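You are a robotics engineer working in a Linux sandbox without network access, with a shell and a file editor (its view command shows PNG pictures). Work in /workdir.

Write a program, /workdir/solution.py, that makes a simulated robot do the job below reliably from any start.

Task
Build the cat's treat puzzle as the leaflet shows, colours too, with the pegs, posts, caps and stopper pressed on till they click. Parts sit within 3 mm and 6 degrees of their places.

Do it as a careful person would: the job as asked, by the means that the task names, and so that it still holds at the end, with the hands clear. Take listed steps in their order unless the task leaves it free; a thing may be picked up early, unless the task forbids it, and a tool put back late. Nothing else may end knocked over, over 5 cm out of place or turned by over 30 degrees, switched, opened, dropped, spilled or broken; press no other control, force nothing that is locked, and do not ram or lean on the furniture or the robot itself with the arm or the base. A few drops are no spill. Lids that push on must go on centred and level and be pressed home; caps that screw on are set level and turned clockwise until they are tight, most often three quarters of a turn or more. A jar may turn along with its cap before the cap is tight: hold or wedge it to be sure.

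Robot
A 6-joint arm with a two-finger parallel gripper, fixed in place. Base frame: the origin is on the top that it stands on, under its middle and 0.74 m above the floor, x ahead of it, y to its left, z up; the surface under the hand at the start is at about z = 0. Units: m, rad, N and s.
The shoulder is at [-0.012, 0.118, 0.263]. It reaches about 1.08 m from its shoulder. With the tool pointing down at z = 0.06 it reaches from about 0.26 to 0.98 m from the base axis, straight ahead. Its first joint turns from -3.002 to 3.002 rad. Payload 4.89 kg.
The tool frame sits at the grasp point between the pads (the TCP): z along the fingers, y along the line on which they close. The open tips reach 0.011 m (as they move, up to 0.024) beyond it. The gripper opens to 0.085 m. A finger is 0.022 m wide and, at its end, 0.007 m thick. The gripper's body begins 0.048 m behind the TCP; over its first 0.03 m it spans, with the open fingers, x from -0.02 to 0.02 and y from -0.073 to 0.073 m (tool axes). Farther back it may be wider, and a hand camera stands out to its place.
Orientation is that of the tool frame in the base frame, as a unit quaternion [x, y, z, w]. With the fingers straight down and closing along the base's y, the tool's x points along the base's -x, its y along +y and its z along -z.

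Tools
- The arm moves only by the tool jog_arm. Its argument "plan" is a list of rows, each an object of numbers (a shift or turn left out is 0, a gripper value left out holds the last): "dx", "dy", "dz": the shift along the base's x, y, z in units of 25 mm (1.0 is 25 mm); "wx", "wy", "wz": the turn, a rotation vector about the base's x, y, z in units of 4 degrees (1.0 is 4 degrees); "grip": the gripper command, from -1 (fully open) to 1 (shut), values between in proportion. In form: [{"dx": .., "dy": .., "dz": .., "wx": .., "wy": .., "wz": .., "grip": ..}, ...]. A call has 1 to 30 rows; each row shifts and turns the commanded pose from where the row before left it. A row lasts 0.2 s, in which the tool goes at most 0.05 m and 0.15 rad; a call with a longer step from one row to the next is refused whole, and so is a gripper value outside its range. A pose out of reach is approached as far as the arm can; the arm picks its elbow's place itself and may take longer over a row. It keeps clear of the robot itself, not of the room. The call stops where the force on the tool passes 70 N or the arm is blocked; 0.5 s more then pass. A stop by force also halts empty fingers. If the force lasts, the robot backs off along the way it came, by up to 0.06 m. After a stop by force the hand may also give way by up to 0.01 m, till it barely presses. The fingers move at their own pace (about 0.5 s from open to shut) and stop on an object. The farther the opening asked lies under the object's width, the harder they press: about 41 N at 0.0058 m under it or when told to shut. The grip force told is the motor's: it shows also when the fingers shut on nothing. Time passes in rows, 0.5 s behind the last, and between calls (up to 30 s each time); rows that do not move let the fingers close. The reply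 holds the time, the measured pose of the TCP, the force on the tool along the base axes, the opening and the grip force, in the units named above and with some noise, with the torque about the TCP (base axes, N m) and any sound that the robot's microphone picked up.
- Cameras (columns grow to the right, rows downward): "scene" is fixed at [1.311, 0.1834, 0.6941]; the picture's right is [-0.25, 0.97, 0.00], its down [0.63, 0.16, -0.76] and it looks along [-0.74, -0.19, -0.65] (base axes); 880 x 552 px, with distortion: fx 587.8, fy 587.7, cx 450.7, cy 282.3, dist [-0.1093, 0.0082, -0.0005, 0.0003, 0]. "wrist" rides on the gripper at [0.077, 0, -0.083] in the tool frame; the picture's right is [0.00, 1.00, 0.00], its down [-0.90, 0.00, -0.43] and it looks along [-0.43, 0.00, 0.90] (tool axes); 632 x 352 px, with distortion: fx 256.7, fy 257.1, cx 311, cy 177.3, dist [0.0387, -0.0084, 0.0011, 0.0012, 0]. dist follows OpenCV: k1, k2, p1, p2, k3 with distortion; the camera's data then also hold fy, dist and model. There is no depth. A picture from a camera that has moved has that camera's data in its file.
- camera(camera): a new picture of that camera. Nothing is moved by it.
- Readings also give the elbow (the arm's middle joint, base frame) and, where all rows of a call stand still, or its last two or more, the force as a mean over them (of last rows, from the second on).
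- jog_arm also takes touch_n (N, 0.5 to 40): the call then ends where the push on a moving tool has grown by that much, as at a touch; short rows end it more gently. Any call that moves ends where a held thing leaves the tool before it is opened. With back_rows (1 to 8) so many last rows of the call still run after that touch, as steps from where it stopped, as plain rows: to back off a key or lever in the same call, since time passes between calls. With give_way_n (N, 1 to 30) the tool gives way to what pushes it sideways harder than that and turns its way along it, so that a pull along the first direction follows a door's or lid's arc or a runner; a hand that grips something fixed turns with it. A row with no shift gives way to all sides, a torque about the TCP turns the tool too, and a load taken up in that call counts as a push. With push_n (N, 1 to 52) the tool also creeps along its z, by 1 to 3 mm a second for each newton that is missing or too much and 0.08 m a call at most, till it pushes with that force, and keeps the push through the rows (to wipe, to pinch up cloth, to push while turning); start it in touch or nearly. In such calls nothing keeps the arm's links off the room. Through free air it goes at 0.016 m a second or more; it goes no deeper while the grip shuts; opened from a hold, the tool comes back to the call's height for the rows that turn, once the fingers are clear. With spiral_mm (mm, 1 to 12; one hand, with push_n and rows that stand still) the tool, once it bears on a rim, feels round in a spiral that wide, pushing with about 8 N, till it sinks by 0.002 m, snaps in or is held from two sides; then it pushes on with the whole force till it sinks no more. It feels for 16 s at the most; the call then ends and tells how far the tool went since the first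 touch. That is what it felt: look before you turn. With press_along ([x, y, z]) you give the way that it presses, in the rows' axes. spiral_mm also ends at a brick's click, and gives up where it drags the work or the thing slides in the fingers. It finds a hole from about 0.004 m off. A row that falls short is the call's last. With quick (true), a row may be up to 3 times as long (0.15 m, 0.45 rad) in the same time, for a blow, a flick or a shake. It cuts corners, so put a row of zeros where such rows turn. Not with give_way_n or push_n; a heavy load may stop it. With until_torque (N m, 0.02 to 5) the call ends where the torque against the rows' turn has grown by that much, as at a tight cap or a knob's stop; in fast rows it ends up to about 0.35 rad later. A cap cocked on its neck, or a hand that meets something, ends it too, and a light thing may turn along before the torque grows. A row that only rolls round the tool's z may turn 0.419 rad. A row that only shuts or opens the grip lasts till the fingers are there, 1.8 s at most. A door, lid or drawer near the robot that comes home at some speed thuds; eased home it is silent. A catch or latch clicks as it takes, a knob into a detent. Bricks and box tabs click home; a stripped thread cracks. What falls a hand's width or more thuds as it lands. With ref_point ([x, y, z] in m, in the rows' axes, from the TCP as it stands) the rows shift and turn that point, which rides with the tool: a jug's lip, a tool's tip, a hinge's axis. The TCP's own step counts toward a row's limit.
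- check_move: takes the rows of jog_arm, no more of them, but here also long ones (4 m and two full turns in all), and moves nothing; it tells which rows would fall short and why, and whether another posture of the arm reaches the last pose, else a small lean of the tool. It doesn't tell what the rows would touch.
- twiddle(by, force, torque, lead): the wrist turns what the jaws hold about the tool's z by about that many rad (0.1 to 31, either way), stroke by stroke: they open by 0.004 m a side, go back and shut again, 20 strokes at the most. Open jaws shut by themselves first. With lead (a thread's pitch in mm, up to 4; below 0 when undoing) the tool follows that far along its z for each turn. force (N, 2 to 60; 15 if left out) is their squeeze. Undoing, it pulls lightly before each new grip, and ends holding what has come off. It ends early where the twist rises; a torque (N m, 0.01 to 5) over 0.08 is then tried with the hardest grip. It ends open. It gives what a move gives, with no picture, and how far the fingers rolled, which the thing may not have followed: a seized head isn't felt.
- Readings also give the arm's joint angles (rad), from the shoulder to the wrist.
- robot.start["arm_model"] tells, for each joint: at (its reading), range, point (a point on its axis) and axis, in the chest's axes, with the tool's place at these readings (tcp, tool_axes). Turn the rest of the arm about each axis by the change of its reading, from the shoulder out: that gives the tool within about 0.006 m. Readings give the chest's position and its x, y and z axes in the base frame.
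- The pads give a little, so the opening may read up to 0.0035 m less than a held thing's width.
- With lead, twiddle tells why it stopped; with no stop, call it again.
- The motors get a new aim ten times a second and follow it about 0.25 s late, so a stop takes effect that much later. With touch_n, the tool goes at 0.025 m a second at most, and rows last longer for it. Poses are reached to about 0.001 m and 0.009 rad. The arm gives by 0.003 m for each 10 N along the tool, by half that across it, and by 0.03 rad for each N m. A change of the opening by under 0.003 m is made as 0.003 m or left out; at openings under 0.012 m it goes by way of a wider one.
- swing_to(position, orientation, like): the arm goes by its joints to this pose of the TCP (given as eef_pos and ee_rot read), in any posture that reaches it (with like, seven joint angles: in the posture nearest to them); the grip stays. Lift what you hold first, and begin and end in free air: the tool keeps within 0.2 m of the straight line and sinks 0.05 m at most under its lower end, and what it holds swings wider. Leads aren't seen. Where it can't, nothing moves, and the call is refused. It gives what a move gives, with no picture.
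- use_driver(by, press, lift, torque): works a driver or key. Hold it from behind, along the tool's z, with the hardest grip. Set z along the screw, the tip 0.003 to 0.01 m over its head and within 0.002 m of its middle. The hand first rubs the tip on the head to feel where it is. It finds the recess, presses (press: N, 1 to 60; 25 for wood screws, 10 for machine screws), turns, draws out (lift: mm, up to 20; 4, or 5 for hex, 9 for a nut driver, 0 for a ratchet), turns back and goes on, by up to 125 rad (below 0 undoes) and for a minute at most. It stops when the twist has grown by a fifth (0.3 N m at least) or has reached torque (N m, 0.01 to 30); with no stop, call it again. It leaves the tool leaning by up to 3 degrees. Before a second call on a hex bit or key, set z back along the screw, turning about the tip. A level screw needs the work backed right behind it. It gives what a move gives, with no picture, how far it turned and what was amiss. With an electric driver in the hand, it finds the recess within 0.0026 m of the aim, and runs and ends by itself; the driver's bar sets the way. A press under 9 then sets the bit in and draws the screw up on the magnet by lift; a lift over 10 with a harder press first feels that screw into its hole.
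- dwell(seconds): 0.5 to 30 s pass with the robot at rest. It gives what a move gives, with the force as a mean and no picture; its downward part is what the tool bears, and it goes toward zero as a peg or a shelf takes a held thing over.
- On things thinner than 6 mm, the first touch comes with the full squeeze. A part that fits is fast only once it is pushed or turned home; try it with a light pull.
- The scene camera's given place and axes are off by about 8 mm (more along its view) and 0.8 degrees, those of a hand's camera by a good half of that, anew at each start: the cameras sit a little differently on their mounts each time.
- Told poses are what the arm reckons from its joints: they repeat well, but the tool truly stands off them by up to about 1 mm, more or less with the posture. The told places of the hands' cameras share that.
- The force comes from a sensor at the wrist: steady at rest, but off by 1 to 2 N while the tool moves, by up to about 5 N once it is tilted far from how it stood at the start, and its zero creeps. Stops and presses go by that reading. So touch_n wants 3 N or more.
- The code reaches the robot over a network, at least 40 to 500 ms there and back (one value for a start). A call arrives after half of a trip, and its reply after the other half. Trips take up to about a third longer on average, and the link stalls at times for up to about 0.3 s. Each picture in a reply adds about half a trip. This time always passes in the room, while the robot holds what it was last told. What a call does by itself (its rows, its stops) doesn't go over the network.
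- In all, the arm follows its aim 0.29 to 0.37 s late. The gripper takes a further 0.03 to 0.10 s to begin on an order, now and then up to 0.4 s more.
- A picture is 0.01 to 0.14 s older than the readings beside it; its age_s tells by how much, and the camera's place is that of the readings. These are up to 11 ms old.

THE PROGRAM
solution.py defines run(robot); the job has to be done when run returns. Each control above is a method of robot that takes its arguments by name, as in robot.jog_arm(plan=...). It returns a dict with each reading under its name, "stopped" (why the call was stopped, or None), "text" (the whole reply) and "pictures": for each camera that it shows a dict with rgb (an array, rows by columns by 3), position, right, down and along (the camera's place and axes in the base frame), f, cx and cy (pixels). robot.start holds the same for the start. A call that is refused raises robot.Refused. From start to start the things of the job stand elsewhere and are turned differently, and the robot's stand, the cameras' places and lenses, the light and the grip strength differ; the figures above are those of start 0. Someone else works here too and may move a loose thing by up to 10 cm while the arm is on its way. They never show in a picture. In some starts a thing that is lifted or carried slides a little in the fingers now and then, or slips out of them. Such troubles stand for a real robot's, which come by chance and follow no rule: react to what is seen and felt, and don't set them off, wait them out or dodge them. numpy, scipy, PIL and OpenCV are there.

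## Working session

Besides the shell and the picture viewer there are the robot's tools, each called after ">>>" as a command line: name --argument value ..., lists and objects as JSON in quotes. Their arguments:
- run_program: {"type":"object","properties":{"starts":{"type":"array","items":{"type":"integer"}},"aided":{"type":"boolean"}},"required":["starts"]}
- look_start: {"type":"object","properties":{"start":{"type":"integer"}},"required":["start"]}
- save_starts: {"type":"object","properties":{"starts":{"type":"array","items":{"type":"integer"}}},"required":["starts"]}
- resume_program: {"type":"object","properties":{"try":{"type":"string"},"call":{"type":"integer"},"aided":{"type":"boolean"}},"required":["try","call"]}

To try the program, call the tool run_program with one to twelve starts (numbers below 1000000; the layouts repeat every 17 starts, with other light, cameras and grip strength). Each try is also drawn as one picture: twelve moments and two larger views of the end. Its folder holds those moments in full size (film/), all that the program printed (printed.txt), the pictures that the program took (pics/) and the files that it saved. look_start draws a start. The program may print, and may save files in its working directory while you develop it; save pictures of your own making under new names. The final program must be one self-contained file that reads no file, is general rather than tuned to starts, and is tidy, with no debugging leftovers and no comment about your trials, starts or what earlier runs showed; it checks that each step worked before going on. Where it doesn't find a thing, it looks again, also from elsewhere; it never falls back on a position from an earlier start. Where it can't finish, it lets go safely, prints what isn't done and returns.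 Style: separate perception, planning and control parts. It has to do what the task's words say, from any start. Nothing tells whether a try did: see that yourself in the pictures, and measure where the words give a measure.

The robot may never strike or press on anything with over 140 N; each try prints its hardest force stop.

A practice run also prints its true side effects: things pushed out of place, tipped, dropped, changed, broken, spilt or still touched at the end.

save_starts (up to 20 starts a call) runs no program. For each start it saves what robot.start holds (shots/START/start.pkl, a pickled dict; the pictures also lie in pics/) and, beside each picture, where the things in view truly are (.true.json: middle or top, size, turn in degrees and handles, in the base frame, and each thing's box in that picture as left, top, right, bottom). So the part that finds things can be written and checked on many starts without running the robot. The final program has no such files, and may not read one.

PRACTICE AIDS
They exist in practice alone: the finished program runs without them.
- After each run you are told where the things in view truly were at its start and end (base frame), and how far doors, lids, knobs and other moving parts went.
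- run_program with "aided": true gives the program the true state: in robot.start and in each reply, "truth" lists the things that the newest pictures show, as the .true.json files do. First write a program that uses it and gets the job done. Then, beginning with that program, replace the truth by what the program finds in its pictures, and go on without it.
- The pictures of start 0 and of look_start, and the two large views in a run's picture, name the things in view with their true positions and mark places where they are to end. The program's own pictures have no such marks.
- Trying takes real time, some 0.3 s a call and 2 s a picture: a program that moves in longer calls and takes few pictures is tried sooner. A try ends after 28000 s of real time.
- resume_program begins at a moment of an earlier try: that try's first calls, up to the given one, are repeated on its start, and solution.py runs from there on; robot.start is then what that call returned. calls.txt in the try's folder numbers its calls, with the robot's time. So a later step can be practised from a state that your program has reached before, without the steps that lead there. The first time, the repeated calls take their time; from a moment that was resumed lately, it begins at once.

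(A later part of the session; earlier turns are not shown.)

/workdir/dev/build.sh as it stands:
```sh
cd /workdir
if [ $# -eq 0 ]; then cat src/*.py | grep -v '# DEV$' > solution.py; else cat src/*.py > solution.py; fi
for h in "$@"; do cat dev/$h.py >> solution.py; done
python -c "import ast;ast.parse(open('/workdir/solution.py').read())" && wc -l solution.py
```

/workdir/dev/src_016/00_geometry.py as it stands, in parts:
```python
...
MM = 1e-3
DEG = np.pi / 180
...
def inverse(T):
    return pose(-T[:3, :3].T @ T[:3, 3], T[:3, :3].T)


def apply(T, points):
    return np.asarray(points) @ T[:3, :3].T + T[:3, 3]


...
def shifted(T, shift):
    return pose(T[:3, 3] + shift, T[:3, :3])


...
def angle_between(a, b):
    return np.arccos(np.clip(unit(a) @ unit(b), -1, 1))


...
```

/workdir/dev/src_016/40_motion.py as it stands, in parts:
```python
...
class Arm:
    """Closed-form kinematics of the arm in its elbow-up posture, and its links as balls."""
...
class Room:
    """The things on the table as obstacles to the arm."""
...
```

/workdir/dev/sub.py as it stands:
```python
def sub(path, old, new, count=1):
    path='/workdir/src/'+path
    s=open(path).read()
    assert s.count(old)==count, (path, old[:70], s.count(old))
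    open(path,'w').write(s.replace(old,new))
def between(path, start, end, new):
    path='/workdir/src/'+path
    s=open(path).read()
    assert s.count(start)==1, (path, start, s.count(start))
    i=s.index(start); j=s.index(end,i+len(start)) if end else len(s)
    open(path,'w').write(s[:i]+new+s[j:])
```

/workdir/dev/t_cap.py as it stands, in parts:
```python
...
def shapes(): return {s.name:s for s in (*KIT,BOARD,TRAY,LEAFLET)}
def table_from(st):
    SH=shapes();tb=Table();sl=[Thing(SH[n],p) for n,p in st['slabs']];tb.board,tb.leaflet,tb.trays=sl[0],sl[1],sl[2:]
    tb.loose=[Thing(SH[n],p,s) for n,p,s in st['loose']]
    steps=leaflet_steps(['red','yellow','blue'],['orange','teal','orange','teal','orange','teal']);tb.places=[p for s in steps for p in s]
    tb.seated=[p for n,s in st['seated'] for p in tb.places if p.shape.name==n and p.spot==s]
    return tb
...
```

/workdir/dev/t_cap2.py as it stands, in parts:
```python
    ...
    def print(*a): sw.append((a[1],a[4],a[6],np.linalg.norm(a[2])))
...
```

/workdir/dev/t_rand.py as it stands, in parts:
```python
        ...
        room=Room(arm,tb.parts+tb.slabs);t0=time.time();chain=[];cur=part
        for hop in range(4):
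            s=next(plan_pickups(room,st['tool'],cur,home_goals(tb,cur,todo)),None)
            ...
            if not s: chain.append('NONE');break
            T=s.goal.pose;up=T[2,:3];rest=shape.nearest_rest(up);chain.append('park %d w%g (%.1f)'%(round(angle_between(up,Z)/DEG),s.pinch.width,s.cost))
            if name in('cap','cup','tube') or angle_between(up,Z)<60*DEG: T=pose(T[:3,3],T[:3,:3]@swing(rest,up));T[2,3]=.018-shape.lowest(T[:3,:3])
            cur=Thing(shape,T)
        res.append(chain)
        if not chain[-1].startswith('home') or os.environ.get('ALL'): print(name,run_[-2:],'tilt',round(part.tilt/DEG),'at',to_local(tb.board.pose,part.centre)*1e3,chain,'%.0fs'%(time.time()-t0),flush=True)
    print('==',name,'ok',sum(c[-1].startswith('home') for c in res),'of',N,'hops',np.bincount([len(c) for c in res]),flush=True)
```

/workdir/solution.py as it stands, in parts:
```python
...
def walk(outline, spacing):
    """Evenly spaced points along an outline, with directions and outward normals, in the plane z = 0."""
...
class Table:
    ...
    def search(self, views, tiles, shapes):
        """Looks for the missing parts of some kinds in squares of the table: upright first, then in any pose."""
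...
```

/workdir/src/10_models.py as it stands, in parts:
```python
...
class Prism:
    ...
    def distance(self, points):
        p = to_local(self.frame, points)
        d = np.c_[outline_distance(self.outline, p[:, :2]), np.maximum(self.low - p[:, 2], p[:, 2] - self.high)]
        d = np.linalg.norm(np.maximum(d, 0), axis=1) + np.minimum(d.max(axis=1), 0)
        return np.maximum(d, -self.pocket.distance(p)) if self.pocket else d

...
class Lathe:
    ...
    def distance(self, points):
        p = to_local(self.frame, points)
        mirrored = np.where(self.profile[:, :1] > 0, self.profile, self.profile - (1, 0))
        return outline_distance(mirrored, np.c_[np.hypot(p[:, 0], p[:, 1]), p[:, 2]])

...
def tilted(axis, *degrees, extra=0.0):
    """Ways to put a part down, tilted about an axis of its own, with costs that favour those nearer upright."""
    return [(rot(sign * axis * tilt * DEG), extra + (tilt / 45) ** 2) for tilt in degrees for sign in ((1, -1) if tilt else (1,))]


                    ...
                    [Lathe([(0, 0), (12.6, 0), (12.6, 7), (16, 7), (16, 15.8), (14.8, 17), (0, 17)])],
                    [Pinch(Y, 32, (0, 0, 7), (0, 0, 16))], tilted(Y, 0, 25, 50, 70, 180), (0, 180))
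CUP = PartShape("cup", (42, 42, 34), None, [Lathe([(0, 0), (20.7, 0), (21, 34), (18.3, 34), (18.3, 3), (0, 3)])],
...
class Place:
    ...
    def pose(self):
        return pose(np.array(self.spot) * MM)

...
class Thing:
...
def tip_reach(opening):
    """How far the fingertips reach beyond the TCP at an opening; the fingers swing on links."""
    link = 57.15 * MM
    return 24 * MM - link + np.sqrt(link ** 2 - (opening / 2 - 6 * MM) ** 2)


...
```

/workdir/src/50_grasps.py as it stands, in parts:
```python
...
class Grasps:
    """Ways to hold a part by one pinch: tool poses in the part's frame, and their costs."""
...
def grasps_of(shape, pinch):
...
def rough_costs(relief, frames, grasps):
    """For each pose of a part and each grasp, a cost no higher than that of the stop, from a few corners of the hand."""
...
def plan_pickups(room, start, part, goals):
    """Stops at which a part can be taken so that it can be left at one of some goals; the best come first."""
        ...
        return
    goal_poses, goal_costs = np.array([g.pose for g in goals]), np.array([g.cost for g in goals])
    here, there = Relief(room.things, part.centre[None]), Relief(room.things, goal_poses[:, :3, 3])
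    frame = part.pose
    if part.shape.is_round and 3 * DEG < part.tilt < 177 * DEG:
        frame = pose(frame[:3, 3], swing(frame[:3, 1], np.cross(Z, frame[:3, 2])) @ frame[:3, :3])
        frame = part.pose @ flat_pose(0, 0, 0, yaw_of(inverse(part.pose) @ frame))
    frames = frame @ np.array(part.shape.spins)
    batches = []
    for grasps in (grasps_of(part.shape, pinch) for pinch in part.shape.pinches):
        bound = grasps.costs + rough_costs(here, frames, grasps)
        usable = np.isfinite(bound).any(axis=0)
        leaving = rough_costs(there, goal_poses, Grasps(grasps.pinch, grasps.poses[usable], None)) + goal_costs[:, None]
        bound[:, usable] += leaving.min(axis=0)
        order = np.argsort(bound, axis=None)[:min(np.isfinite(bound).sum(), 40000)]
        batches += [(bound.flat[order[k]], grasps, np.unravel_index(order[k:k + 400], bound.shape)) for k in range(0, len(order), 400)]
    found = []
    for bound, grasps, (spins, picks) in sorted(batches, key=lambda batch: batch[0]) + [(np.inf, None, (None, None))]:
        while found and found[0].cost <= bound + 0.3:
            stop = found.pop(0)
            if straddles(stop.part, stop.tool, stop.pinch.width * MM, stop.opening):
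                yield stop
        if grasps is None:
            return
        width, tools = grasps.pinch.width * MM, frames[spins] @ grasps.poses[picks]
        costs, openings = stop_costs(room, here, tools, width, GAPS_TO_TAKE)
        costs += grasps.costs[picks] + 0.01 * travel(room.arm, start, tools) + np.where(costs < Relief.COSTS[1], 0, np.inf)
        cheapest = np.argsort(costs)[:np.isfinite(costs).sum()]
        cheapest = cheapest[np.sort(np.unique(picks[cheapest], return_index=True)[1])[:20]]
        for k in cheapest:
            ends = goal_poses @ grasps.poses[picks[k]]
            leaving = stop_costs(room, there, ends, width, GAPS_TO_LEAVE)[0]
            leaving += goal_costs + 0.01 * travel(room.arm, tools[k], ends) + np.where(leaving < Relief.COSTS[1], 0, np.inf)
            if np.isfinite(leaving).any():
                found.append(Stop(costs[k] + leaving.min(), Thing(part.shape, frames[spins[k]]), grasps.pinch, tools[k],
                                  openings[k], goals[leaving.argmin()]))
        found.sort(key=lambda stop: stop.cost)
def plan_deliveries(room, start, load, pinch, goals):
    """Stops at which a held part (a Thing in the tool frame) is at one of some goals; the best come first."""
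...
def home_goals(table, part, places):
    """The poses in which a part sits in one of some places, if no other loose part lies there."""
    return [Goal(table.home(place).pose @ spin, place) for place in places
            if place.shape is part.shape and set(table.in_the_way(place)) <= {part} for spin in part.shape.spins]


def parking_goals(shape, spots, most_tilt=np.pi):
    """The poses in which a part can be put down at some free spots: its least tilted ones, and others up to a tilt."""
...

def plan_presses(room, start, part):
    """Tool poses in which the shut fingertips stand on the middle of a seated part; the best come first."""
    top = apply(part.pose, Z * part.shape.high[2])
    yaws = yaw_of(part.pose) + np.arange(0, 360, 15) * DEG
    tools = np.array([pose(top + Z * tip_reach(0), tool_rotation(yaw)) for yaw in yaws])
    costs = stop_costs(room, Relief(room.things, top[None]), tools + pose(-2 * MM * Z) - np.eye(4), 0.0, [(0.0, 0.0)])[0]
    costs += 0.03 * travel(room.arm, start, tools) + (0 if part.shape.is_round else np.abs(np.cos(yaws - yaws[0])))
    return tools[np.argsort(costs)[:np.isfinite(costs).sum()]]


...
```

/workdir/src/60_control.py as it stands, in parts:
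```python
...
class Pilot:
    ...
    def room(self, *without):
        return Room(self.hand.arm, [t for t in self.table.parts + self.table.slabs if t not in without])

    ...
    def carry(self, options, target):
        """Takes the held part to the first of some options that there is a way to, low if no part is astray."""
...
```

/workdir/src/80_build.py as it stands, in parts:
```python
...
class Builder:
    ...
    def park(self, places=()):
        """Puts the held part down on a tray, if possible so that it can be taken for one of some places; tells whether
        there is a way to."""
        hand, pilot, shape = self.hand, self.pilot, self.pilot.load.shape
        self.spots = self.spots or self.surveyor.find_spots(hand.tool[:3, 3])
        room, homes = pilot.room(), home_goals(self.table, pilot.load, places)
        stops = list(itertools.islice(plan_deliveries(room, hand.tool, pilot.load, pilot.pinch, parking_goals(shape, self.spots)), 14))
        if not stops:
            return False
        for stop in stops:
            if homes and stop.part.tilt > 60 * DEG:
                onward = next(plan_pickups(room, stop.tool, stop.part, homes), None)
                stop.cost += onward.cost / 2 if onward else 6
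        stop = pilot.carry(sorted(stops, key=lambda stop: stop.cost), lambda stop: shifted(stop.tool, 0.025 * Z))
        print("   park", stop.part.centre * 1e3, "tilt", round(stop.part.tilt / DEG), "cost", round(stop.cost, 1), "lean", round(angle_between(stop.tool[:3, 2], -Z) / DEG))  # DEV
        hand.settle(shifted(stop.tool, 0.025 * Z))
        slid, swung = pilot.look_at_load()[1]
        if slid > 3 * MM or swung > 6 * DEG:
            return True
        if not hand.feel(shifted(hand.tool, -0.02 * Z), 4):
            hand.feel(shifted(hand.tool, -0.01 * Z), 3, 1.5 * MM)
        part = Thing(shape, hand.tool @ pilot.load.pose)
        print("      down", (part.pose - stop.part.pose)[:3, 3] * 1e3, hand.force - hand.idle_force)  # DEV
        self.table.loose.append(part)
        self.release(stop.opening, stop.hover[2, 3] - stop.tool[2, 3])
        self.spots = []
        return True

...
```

```bash
cd /workdir && export OMP_NUM_THREADS=1 && sed -i "s#^r0=.*#r0=pickle.load(open('runs/016_start7/log.pkl','rb'))[2];arm=Arm(r0['arm_model'],np.array(r0['chest position']))#" dev/t_rand.py && (timeout 560 python dev/t_rand.py 1 24 "tall peg" "short peg" cup "red cover" > /tmp/r1.txt 2>&1 &) ; timeout 560 python dev/t_rand.py 1 14 fence cap post tube stopper > /tmp/r2.txt 2>&1; cat /tmp/r1.txt /tmp/r2.txt
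```

```text
tall peg t7 tilt 93 at [-133.86   22.63   30.95] ['park 90 w18 (8.1)', 'park 90 w18 (6.4)', 'park 90 w18 (6.4)', 'park 90 w18 (6.4)'] 6s
tall peg t1 tilt 93 at [-183.54   13.5     8.94] ['NONE'] 0s
tall peg t1 tilt 93 at [-325.42  -31.86   26.74] ['park 90 w18 (6.8)', 'park 90 w18 (6.7)', 'park 90 w18 (6.7)', 'park 90 w18 (6.7)'] 5s
== tall peg ok 21 of 24 hops [ 0 21  1  0  2]
short peg 16 tilt 90 at [353.85  74.4   26.95] ['park 90 w18 (6.0)', 'park 90 w40 (5.9)', 'park 90 w40 (5.9)', 'park 90 w40 (5.9)'] 3s
== short peg ok 23 of 24 hops [ 0 18  5  0  1]
== cup ok 24 of 24 hops [ 0 12 10  2]
== red cover ok 24 of 24 hops [0 6 9 9]
fence 10 tilt 90 at [285.02 -92.29  23.88] ['park 90 w40 (20.1)', 'park 90 w40 (14.8)', 'park 90 w12 (6.8)', 'park 90 w12 (6.8)'] 7s
fence t2 tilt 90 at [118.66 -99.06  28.01] ['park 90 w40 (20.7)', 'park 90 w40 (15.1)', 'park 90 w40 (7.2)', 'park 90 w40 (7.2)'] 7s
fence 10 tilt 90 at [311.93 -58.56  23.9 ] ['park 90 w40 (20.7)', 'park 90 w40 (20.7)', 'park 90 w40 (20.7)', 'park 90 w40 (20.7)'] 7s
fence t2 tilt 90 at [ 93.38 -82.74  28.01] ['park 90 w40 (12.1)', 'park 90 w40 (7.2)', 'park 90 w40 (7.2)', 'park 90 w40 (7.2)'] 6s
fence t2 tilt 90 at [285.12 -70.8   23.96] ['park 90 w40 (20.7)', 'park 90 w40 (20.7)', 'park 90 w40 (20.7)', 'park 90 w40 (20.7)'] 8s
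fence 10 tilt 90 at [277.21 -52.    23.91] ['park 90 w40 (20.8)', 'park 90 w40 (20.7)', 'park 90 w40 (20.7)', 'park 90 w40 (20.7)'] 7s
== fence ok 8 of 14 hops [0 7 0 1 6]
cap t7 tilt 90 at [151.72  83.4   31.5 ] ['park 90 w37 (8.5)', 'park 90 w37 (8.2)', 'park 90 w37 (8.2)', 'park 90 w37 (8.2)'] 2s
cap t0 tilt 180 at [31.25 39.45 28.3 ] ['park 180 w37 (18.8)', 'park 180 w37 (18.5)', 'park 180 w37 (18.5)', 'park 180 w37 (18.5)'] 3s
cap t1 tilt 180 at [204.02  81.48   6.45] ['park 180 w37 (22.9)', 'park 180 w37 (18.4)', 'park 180 w37 (18.4)', 'park 180 w37 (18.4)'] 3s
== cap ok 11 of 14 hops [0 5 2 4 3]
post t1 tilt 90 at [200.21 -18.79   6.3 ] ['NONE'] 0s
== post ok 13 of 14 hops [ 0 10  4]
tube t2 tilt 90 at [129.93   3.58  38.31] ['park 90 w32.4 (9.7)', 'park 90 w32.4 (8.0)', 'park 90 w32.4 (8.0)', 'park 90 w32.4 (8.0)'] 2s
tube 10 tilt 90 at [359.76  -3.9   34.43] ['park 90 w32.4 (7.9)', 'park 90 w32.4 (7.8)', 'park 90 w32.4 (7.8)', 'park 90 w32.4 (7.8)'] 2s
tube t7 tilt 90 at [369.85  12.99  34.31] ['park 90 w32.4 (9.6)', 'park 90 w32.4 (7.9)', 'park 90 w32.4 (7.9)', 'park 90 w32.4 (7.9)'] 2s
== tube ok 11 of 14 hops [0 2 5 4 3]
stopper 13 tilt 180 at [263.23 114.33  26.44] ['park 180 w32 (19.5)', 'park 180 w32 (19.5)', 'park 180 w32 (19.5)', 'park 180 w32 (19.5)'] 8s
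stopper 10 tilt 180 at [285.8  118.27  26.56] ['park 180 w32 (19.5)', 'park 180 w32 (19.5)', 'park 180 w32 (19.5)', 'park 180 w32 (19.5)'] 7s
stopper 16 tilt 180 at [-236.53  -25.17   26.46] ['park 180 w32 (19.5)', 'park 180 w32 (19.5)', 'park 180 w32 (19.5)', 'park 180 w32 (19.5)'] 8s
stopper t2 tilt 180 at [288.17  69.91  26.59] ['park 180 w32 (19.5)', 'park 180 w32 (19.5)', 'park 180 w32 (19.5)', 'park 180 w32 (19.5)'] 8s
stopper t1 tilt 180 at [198.52  69.24   8.75] ['park 180 w32 (19.5)', 'park 180 w32 (19.5)', 'park 180 w32 (19.5)', 'park 180 w32 (19.5)'] 6s
stopper 13 tilt 180 at [325.73  80.17  26.44] ['park 180 w32 (19.5)', 'park 180 w32 (19.5)', 'park 180 w32 (19.5)', 'park 180 w32 (19.5)'] 8s
stopper 13 tilt 180 at [224.77   1.49  26.44] ['park 180 w32 (19.5)', 'park 180 w32 (19.5)', 'park 180 w32 (19.5)', 'park 180 w32 (19.5)'] 8s
== stopper ok 7 of 14 hops [0 5 1 1 7]
```

```bash
cd /workdir && export OMP_NUM_THREADS=1 && cat > /tmp/e4.py <<'EOF'
exec(open('/workdir/dev/sub.py').read())
G='50_grasps.py'
sub(G,'def plan_presses(','''def plan_parkings(room, start, load, pinch, spots, homes):
    """Stops at which a held part can be put down; those from which it gets to one of its homes most easily come first."""
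    goals, stops, turns = parking_goals(load.shape, spots), [], []

    def onward(stop):
        if stop.part.tilt < 60 * DEG or not homes:
            return 1.0
        for extra, next_goals in ((0, homes), (3, [goal for goal in goals if goal.cost < stop.goal.cost - 2])):
            for pickup in plan_pickups(room, stop.tool, stop.part, next_goals):
                return extra + (pickup.cost - pickup.goal.cost) / 2
        return 12.0

    for stop in plan_deliveries(room, start, load, pinch, goals):
        if len(stops) >= 30 or len(stops) > 3 and stop.cost + 2.5 > min(s.cost for s in stops):
            break
        if sum(np.allclose(stop.tool[:3, :3], R) for R in turns) < 2:
            stop.cost += onward(stop)
            stops.append(stop)
            turns.append(stop.tool[:3, :3])
    return sorted(stops, key=lambda stop: stop.cost)


def plan_presses(''')
between('80_build.py',"        room, homes = pilot.room(), home_goals(","        print(\"   park\"",'''        stops = plan_parkings(pilot.room(), hand.tool, pilot.load, pilot.pinch, self.spots, home_goals(self.table, pilot.load, places))
        if not stops:
            return False
        stop = pilot.carry(stops, lambda stop: shifted(stop.tool, 0.025 * Z))
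''')
sub('10_models.py',"tilted(Y, 0, 25, 50, 70, 180), (0, 180))","tilted(Y, 0, 25, 45, 64, 90, 180), (0, 64, 90, 180))")
s=open('/workdir/dev/t_rand.py').read()
s=s.replace("            T=s.goal.pose;up","            load=Thing(shape,inverse(s.tool)@s.part.pose);c0=s.cost;s=plan_parkings(room,s.tool,load,s.pinch,spots,home_goals(tb,cur,todo))[0]\n            T=s.goal.pose;up").replace("chain.append('park %d w%g (%.1f)'%(round(angle_between(up,Z)/DEG),s.pinch.width,s.cost))","chain.append('park %d/%g w%g (%.1f %.1f)'%(round(angle_between(up,Z)/DEG),round(s.goal.cost,1),s.pinch.width,c0,s.cost))").replace("range(4):","range(5):")
s=s.replace("if name in('cap','cup','tube') or angle_between(up,Z)<60*DEG:","if angle_between(up,Z)<60*DEG: rest=Z\n            if name in('cap','cup','tube') or angle_between(up,Z)<60*DEG:")
s=s.replace("        res.append(chain)","        res.append(chain)\n        if not chain[-1].startswith('home'): pickle.dump((name,st,part.pose,cur.pose,[p.spot for p in todo],spots),open('/tmp/case_%s_%d.pkl'%(name.replace(' ',''),len(res)),'wb'))")
s=s.replace("print(name,run_[-2:],","print(name,len(res),run_[-2:],")
open('/workdir/dev/t_rand.py','w').write(s)
EOF
python /tmp/e4.py; (timeout 560 python dev/t_rand.py 1 24 "tall peg" "short peg" tube > /tmp/r1.txt 2>&1 &) ; timeout 560 python dev/t_rand.py 1 14 fence cap stopper > /tmp/r2.txt 2>&1; cat /tmp/r1.txt /tmp/r2.txt
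```

```text
tall peg 8 t1 tilt 93 at [-183.54   13.5     8.94] ['NONE'] 0s
== tall peg ok 23 of 24 hops [ 0 21  3]
== short peg ok 24 of 24 hops [ 0 18  6]
tube 22 t7 tilt 90 at [392.78 -15.57  34.31] ['NONE'] 0s
== tube ok 23 of 24 hops [ 0  5 10  9]
fence 5 t2 tilt 90 at [118.66 -99.06  28.01] ['park 90/14 w40 (20.7 21.5)', 'park 90/14 w40 (20.7 21.4)', 'park 90/14 w40 (20.7 21.4)', 'park 90/14 w40 (20.7 21.4)', 'park 90/14 w40 (20.7 21.4)'] 72s
fence 8 10 tilt 90 at [311.93 -58.56  23.9 ] ['park 90/14 w40 (20.7 21.4)', 'park 90/14 w40 (20.7 21.4)', 'park 90/14 w40 (20.7 21.4)', 'park 90/14 w40 (20.7 21.4)', 'park 90/14 w40 (20.7 21.4)'] 68s
fence 11 t2 tilt 90 at [285.12 -70.8   23.96] ['park 90/14 w40 (20.7 21.4)', 'park 90/14 w40 (20.7 21.4)', 'park 90/14 w40 (20.7 21.4)', 'park 90/14 w40 (20.7 21.4)', 'park 90/14 w40 (20.7 21.4)'] 75s
fence 13 t1 tilt 90 at [255.75 -43.73  23.9 ] ['park 90/14 w40 (19.9 21.1)', 'park 90/14 w40 (19.9 21.0)', 'park 90/14 w40 (19.9 21.0)', 'park 90/14 w40 (19.9 21.0)', 'park 90/14 w40 (19.9 21.0)'] 79s
fence 14 10 tilt 90 at [277.21 -52.    23.91] ['park 90/14 w40 (20.8 21.4)', 'park 90/14 w40 (20.7 21.4)', 'park 90/14 w40 (20.7 21.4)', 'park 90/14 w40 (20.7 21.4)', 'park 90/14 w40 (20.7 21.4)'] 70s
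== fence ok 9 of 14 hops [0 7 1 1 0 5]
cap 6 t0 tilt 180 at [31.25 39.45 28.3 ] ['park 180/16 w37 (18.8 24.3)', 'park 180/16 w37 (18.5 23.8)', 'park 180/16 w37 (18.5 23.8)', 'park 180/16 w37 (18.5 23.8)', 'park 180/16 w37 (18.5 23.8)'] 30s
cap 12 t0 tilt 180 at [158.73  41.98  28.29] ['park 180/16 w37 (20.1 24.4)', 'park 180/16 w37 (18.5 23.8)', 'park 180/16 w37 (18.5 23.8)', 'park 180/16 w37 (18.5 23.8)', 'park 180/16 w37 (18.5 23.8)'] 28s
cap 13 t1 tilt 180 at [204.02  81.48   6.45] ['park 180/16 w37 (22.9 23.9)', 'park 180/16 w37 (18.4 23.9)', 'park 180/16 w37 (18.4 23.9)', 'park 180/16 w37 (18.4 23.9)', 'park 180/16 w37 (18.4 23.9)'] 34s
== cap ok 11 of 14 hops [0 5 3 3 0 3]
```

```bash
cd /workdir && export OMP_NUM_THREADS=1 && cat > /tmp/t.py <<'EOF'
exec(open('/workdir/dev/t_cap.py').read().split("def cases")[0])
r0=pickle.load(open('runs/016_start7/log.pkl','rb'))[2];arm=Arm(r0['arm_model'],np.array(r0['chest position']))
SH=shapes()
for f in sys.argv[1:]:
    name,st,P0,P,todo,spots=pickle.load(open(f,'rb'));shape=SH[name];tb=table_from(st)
    tb.loose=[t for t in tb.loose if not(t.shape is shape and np.allclose(t.pose,st['part'][1]))]
    room=Room(arm,tb.parts+tb.slabs);print(f,np.array(spots)*1e3, 'room',[round(min(t.distance(s[None]+.02*Z)[0] for t in tb.parts)*1e3) for s in spots])
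    cur=Thing(shape,P)
    for rm,tag in ((room,'full'),(Room(arm,tb.slabs),'empty')):
      for c in sorted({round(c,1) for _,c in shape.put_downs}):
        goals=[g for g in parking_goals(shape,spots) if c-.05<=g.cost<c+.9 and abs((g.cost-c)/.2-round((g.cost-c)/.2))<.3]
        t0=time.time();s=next(plan_pickups(rm,st['tool'],cur,goals),None)
        if s:
            G=inverse(s.part.pose)@s.tool;end=s.goal.pose@G
            print(' ',tag,c,'cost %.1f'%s.cost,'w',s.pinch.width,'tip',apply(G,Z*tip_reach(s.pinch.width*MM))*1e3,'lean',round(angle_between(s.tool[:3,2],-Z)/DEG),round(angle_between(end[:3,2],-Z)/DEG),'camup',s.tool[2,0]>0,end[2,0]>0,'%.1fs'%(time.time()-t0))
        else: print(' ',tag,c,None,'%.1fs'%(time.time()-t0))
EOF
python /tmp/t.py /tmp/case_cap_6.pkl /tmp/case_fence_8.pkl
```

```text
/tmp/case_cap_6.pkl [[772.92 115.08  18.06]
 [829.38 171.76  18.06]] room [55, 54]
  full 0.0 None 2.2s
  full 0.3 None 0.1s
  full 4.0 cost 13.8 w 37 tip [ 0.  -0.   1.5] lean 50 40 camup True False 0.2s
  full 9.0 cost 18.4 w 19 tip [-0.   2.5  4. ] lean 35 55 camup False True 0.2s
  full 16.0 cost 18.5 w 37 tip [0.  0.  6.5] lean 0 0 camup False False 0.6s
  empty 0.0 None 0.0s
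  empty 0.3 None 0.0s
  empty 4.0 cost 13.8 w 37 tip [ 0.  -0.   1.5] lean 50 40 camup True False 0.1s
  empty 9.0 cost 18.0 w 19 tip [-0.   2.5  4. ] lean 35 55 camup False True 0.2s
  empty 16.0 cost 18.5 w 37 tip [0.  0.  6.5] lean 0 0 camup False False 0.5s
/tmp/case_fence_8.pkl [[855.51 190.86  17.73]
 [809.3  229.13  17.74]
 [857.92 240.81  17.73]] room [110, 102, 134]
  full 0.0 None 7.7s
  full 4.0 cost 12.0 w 40 tip [-7.5 -5.  20. ] lean 40 50 camup True False 0.9s
  full 14.0 cost 20.7 w 40 tip [ 0. -0. 20.] lean 0 0 camup True True 0.6s
  empty 0.0 None 0.1s
  empty 4.0 cost 12.0 w 40 tip [-7.5 -5.  20. ] lean 40 50 camup True False 0.8s
  empty 14.0 cost 20.7 w 40 tip [ 0.  0. 20.] lean 0 0 camup False False 0.6s
```

```bash
cd /workdir && export OMP_NUM_THREADS=1 && cat >> /tmp/t.py <<'EOF'
    for mt in (np.pi,cur.tilt+10*DEG):
        goals=parking_goals(shape,spots,mt);print(len(goals),sorted({round(g.cost,1) for g in goals}))
        print([round(s.cost,1) for s in itertools.islice(plan_pickups(room,st['tool'],cur,goals),12)])
EOF
python /tmp/t.py /tmp/case_cap_6.pkl /tmp/case_fence_8.pkl | grep -v "full\|empty"
```

```text
/tmp/case_cap_6.pkl [[772.92 115.08  18.06]
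 [829.38 171.76  18.06]] room [55, 54]
264 [0.0, 0.2, 0.3, 0.5, 4.0, 4.2, 9.0, 9.2, 16.0, 16.2]
[np.float64(18.5), np.float64(18.8), np.float64(19.0), np.float64(19.0), np.float64(19.3), np.float64(19.3), np.float64(19.6), np.float64(19.8), np.float64(19.8), np.float64(19.9), np.float64(19.9), np.float64(19.9)]
264 [0.0, 0.2, 0.3, 0.5, 4.0, 4.2, 9.0, 9.2, 16.0, 16.2]
[np.float64(18.5), np.float64(18.8), np.float64(19.0), np.float64(19.0), np.float64(19.3), np.float64(19.3), np.float64(19.6), np.float64(19.8), np.float64(19.8), np.float64(19.9), np.float64(19.9), np.float64(19.9)]
/tmp/case_fence_8.pkl [[855.51 190.86  17.73]
 [809.3  229.13  17.74]
 [857.92 240.81  17.73]] room [110, 102, 134]
180 [0.0, 0.2, 0.4, 4.0, 4.2, 4.4, 14.0, 14.2, 14.4]
[np.float64(20.7), np.float64(20.7), np.float64(20.7), np.float64(20.7), np.float64(20.7), np.float64(20.7), np.float64(20.7), np.float64(20.7), np.float64(20.7), np.float64(20.7), np.float64(20.9), np.float64(20.9)]
180 [0.0, 0.2, 0.4, 4.0, 4.2, 4.4, 14.0, 14.2, 14.4]
[np.float64(20.7), np.float64(20.7), np.float64(20.7), np.float64(20.7), np.float64(20.7), np.float64(20.7), np.float64(20.7), np.float64(20.7), np.float64(20.7), np.float64(20.7), np.float64(20.9), np.float64(20.9)]
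```

```bash
cd /workdir && export OMP_NUM_THREADS=1 && cat > /tmp/e5.py <<'EOF'
exec(open('/workdir/dev/sub.py').read())
G='50_grasps.py'
between(G,"    batches = []\n","        while found and",'''    batches, onward = [], {}
    for grasps in (grasps_of(part.shape, pinch) for pinch in part.shape.pinches):
        bound = grasps.costs + rough_costs(here, frames, grasps)
        usable, onward[grasps] = np.isfinite(bound).any(axis=0), np.zeros(len(grasps.costs))
        leaving = rough_costs(there, goal_poses, Grasps(grasps.pinch, grasps.poses[usable], None)) + goal_costs[:, None]
        onward[grasps][usable] = leaving.min(axis=0)
        bound += onward[grasps]
        order = np.argsort(bound, axis=None)[:min(np.isfinite(bound).sum(), 40000)]
        batches += [(bound.flat[order[k]], grasps, np.unravel_index(order[k:k + 400], bound.shape)) for k in range(0, len(order), 400)]
    found = []
    for bound, grasps, (spins, picks) in sorted(batches, key=lambda batch: batch[0]) + [(np.inf, None, (None, None))]:
''')
sub(G,"cheapest = np.argsort(costs)[:np.isfinite(costs).sum()]\n        cheapest = cheapest[np.sort","cheapest = np.argsort(costs + onward[grasps][picks])[:np.isfinite(costs).sum()]\n        cheapest = cheapest[np.sort")
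EOF
python /tmp/e5.py; (timeout 570 python dev/t_rand.py 2 14 stopper "red cover" cup > /tmp/r1.txt 2>&1 &) ; timeout 570 python dev/t_rand.py 1 14 fence cap post > /tmp/r2.txt 2>&1; cat /tmp/r1.txt /tmp/r2.txt
```

```text
== stopper ok 14 of 14 hops [0 9 3 2]
== fence ok 14 of 14 hops [0 7 7]
== cap ok 14 of 14 hops [0 5 7 2]
post 9 t1 tilt 90 at [200.21 -18.79   6.3 ] ['NONE'] 0s
== post ok 13 of 14 hops [ 0 10  4]
```

```bash
cd /workdir && sleep 100; cat /tmp/r1.txt; export OMP_NUM_THREADS=1; cat > dev/lint.py <<'EOF'
import ast,builtins,re,sys
src=open('/workdir/solution.py').read();tree=ast.parse(src)
defined=set(dir(builtins));loads={};attrs_def=set();attrs={}
for n in ast.walk(tree):
    if isinstance(n,(ast.FunctionDef,ast.ClassDef)): defined.add(n.name);attrs_def.add(n.name)
    elif isinstance(n,ast.arg): defined.add(n.arg)
    elif isinstance(n,ast.Name): (defined.add(n.id) if isinstance(n.ctx,ast.Store) else loads.setdefault(n.id,n.lineno))
    elif isinstance(n,ast.alias): defined.add((n.asname or n.name).split('.')[0])
    elif isinstance(n,ast.ExceptHandler) and n.name: defined.add(n.name)
    elif isinstance(n,ast.Attribute):
        if isinstance(n.ctx,ast.Store): attrs_def.add(n.attr)
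        elif re.search(r'(self|table|hand|pilot|surveyor|shape|part|view|stop|place|load|room|goal|pinch)$',ast.unparse(n.value)): attrs.setdefault(n.attr,n.lineno)
print('undefined',[(k,v) for k,v in loads.items() if k not in defined])
print('attrs',[(k,v) for k,v in attrs.items() if k not in attrs_def and k not in defined])
print('unused',[n for n in {n.name for n in ast.walk(tree) if isinstance(n,(ast.FunctionDef,ast.ClassDef))}|{t.id for s in tree.body if isinstance(s,ast.Assign) for t in ast.walk(s) if isinstance(t,ast.Name) and isinstance(t.ctx,ast.Store)} if len(re.findall(r'\b'+n+r'\b',src))<2 and not n.startswith('__')])
print('long',[(i+1,len(l)) for i,l in enumerate(src.split('\n')) if len(l)>135])
EOF
sh dev/build.sh; python dev/lint.py; pkill -f t_rand; sh dev/build.sh hook; cp -r src dev/src_017
```

```text
== stopper ok 14 of 14 hops [0 9 3 2]
== red cover ok 14 of 14 hops [0 4 7 3]
== cup ok 14 of 14 hops [0 7 7]
2624 solution.py
undefined []
attrs []
unused ['FIXED', 'run', 'rays']
long [(422, 138), (432, 136), (440, 138), (449, 141), (1125, 147), (1745, 148), (1747, 136), (2106, 136), (2232, 136)]
2694 solution.py
```

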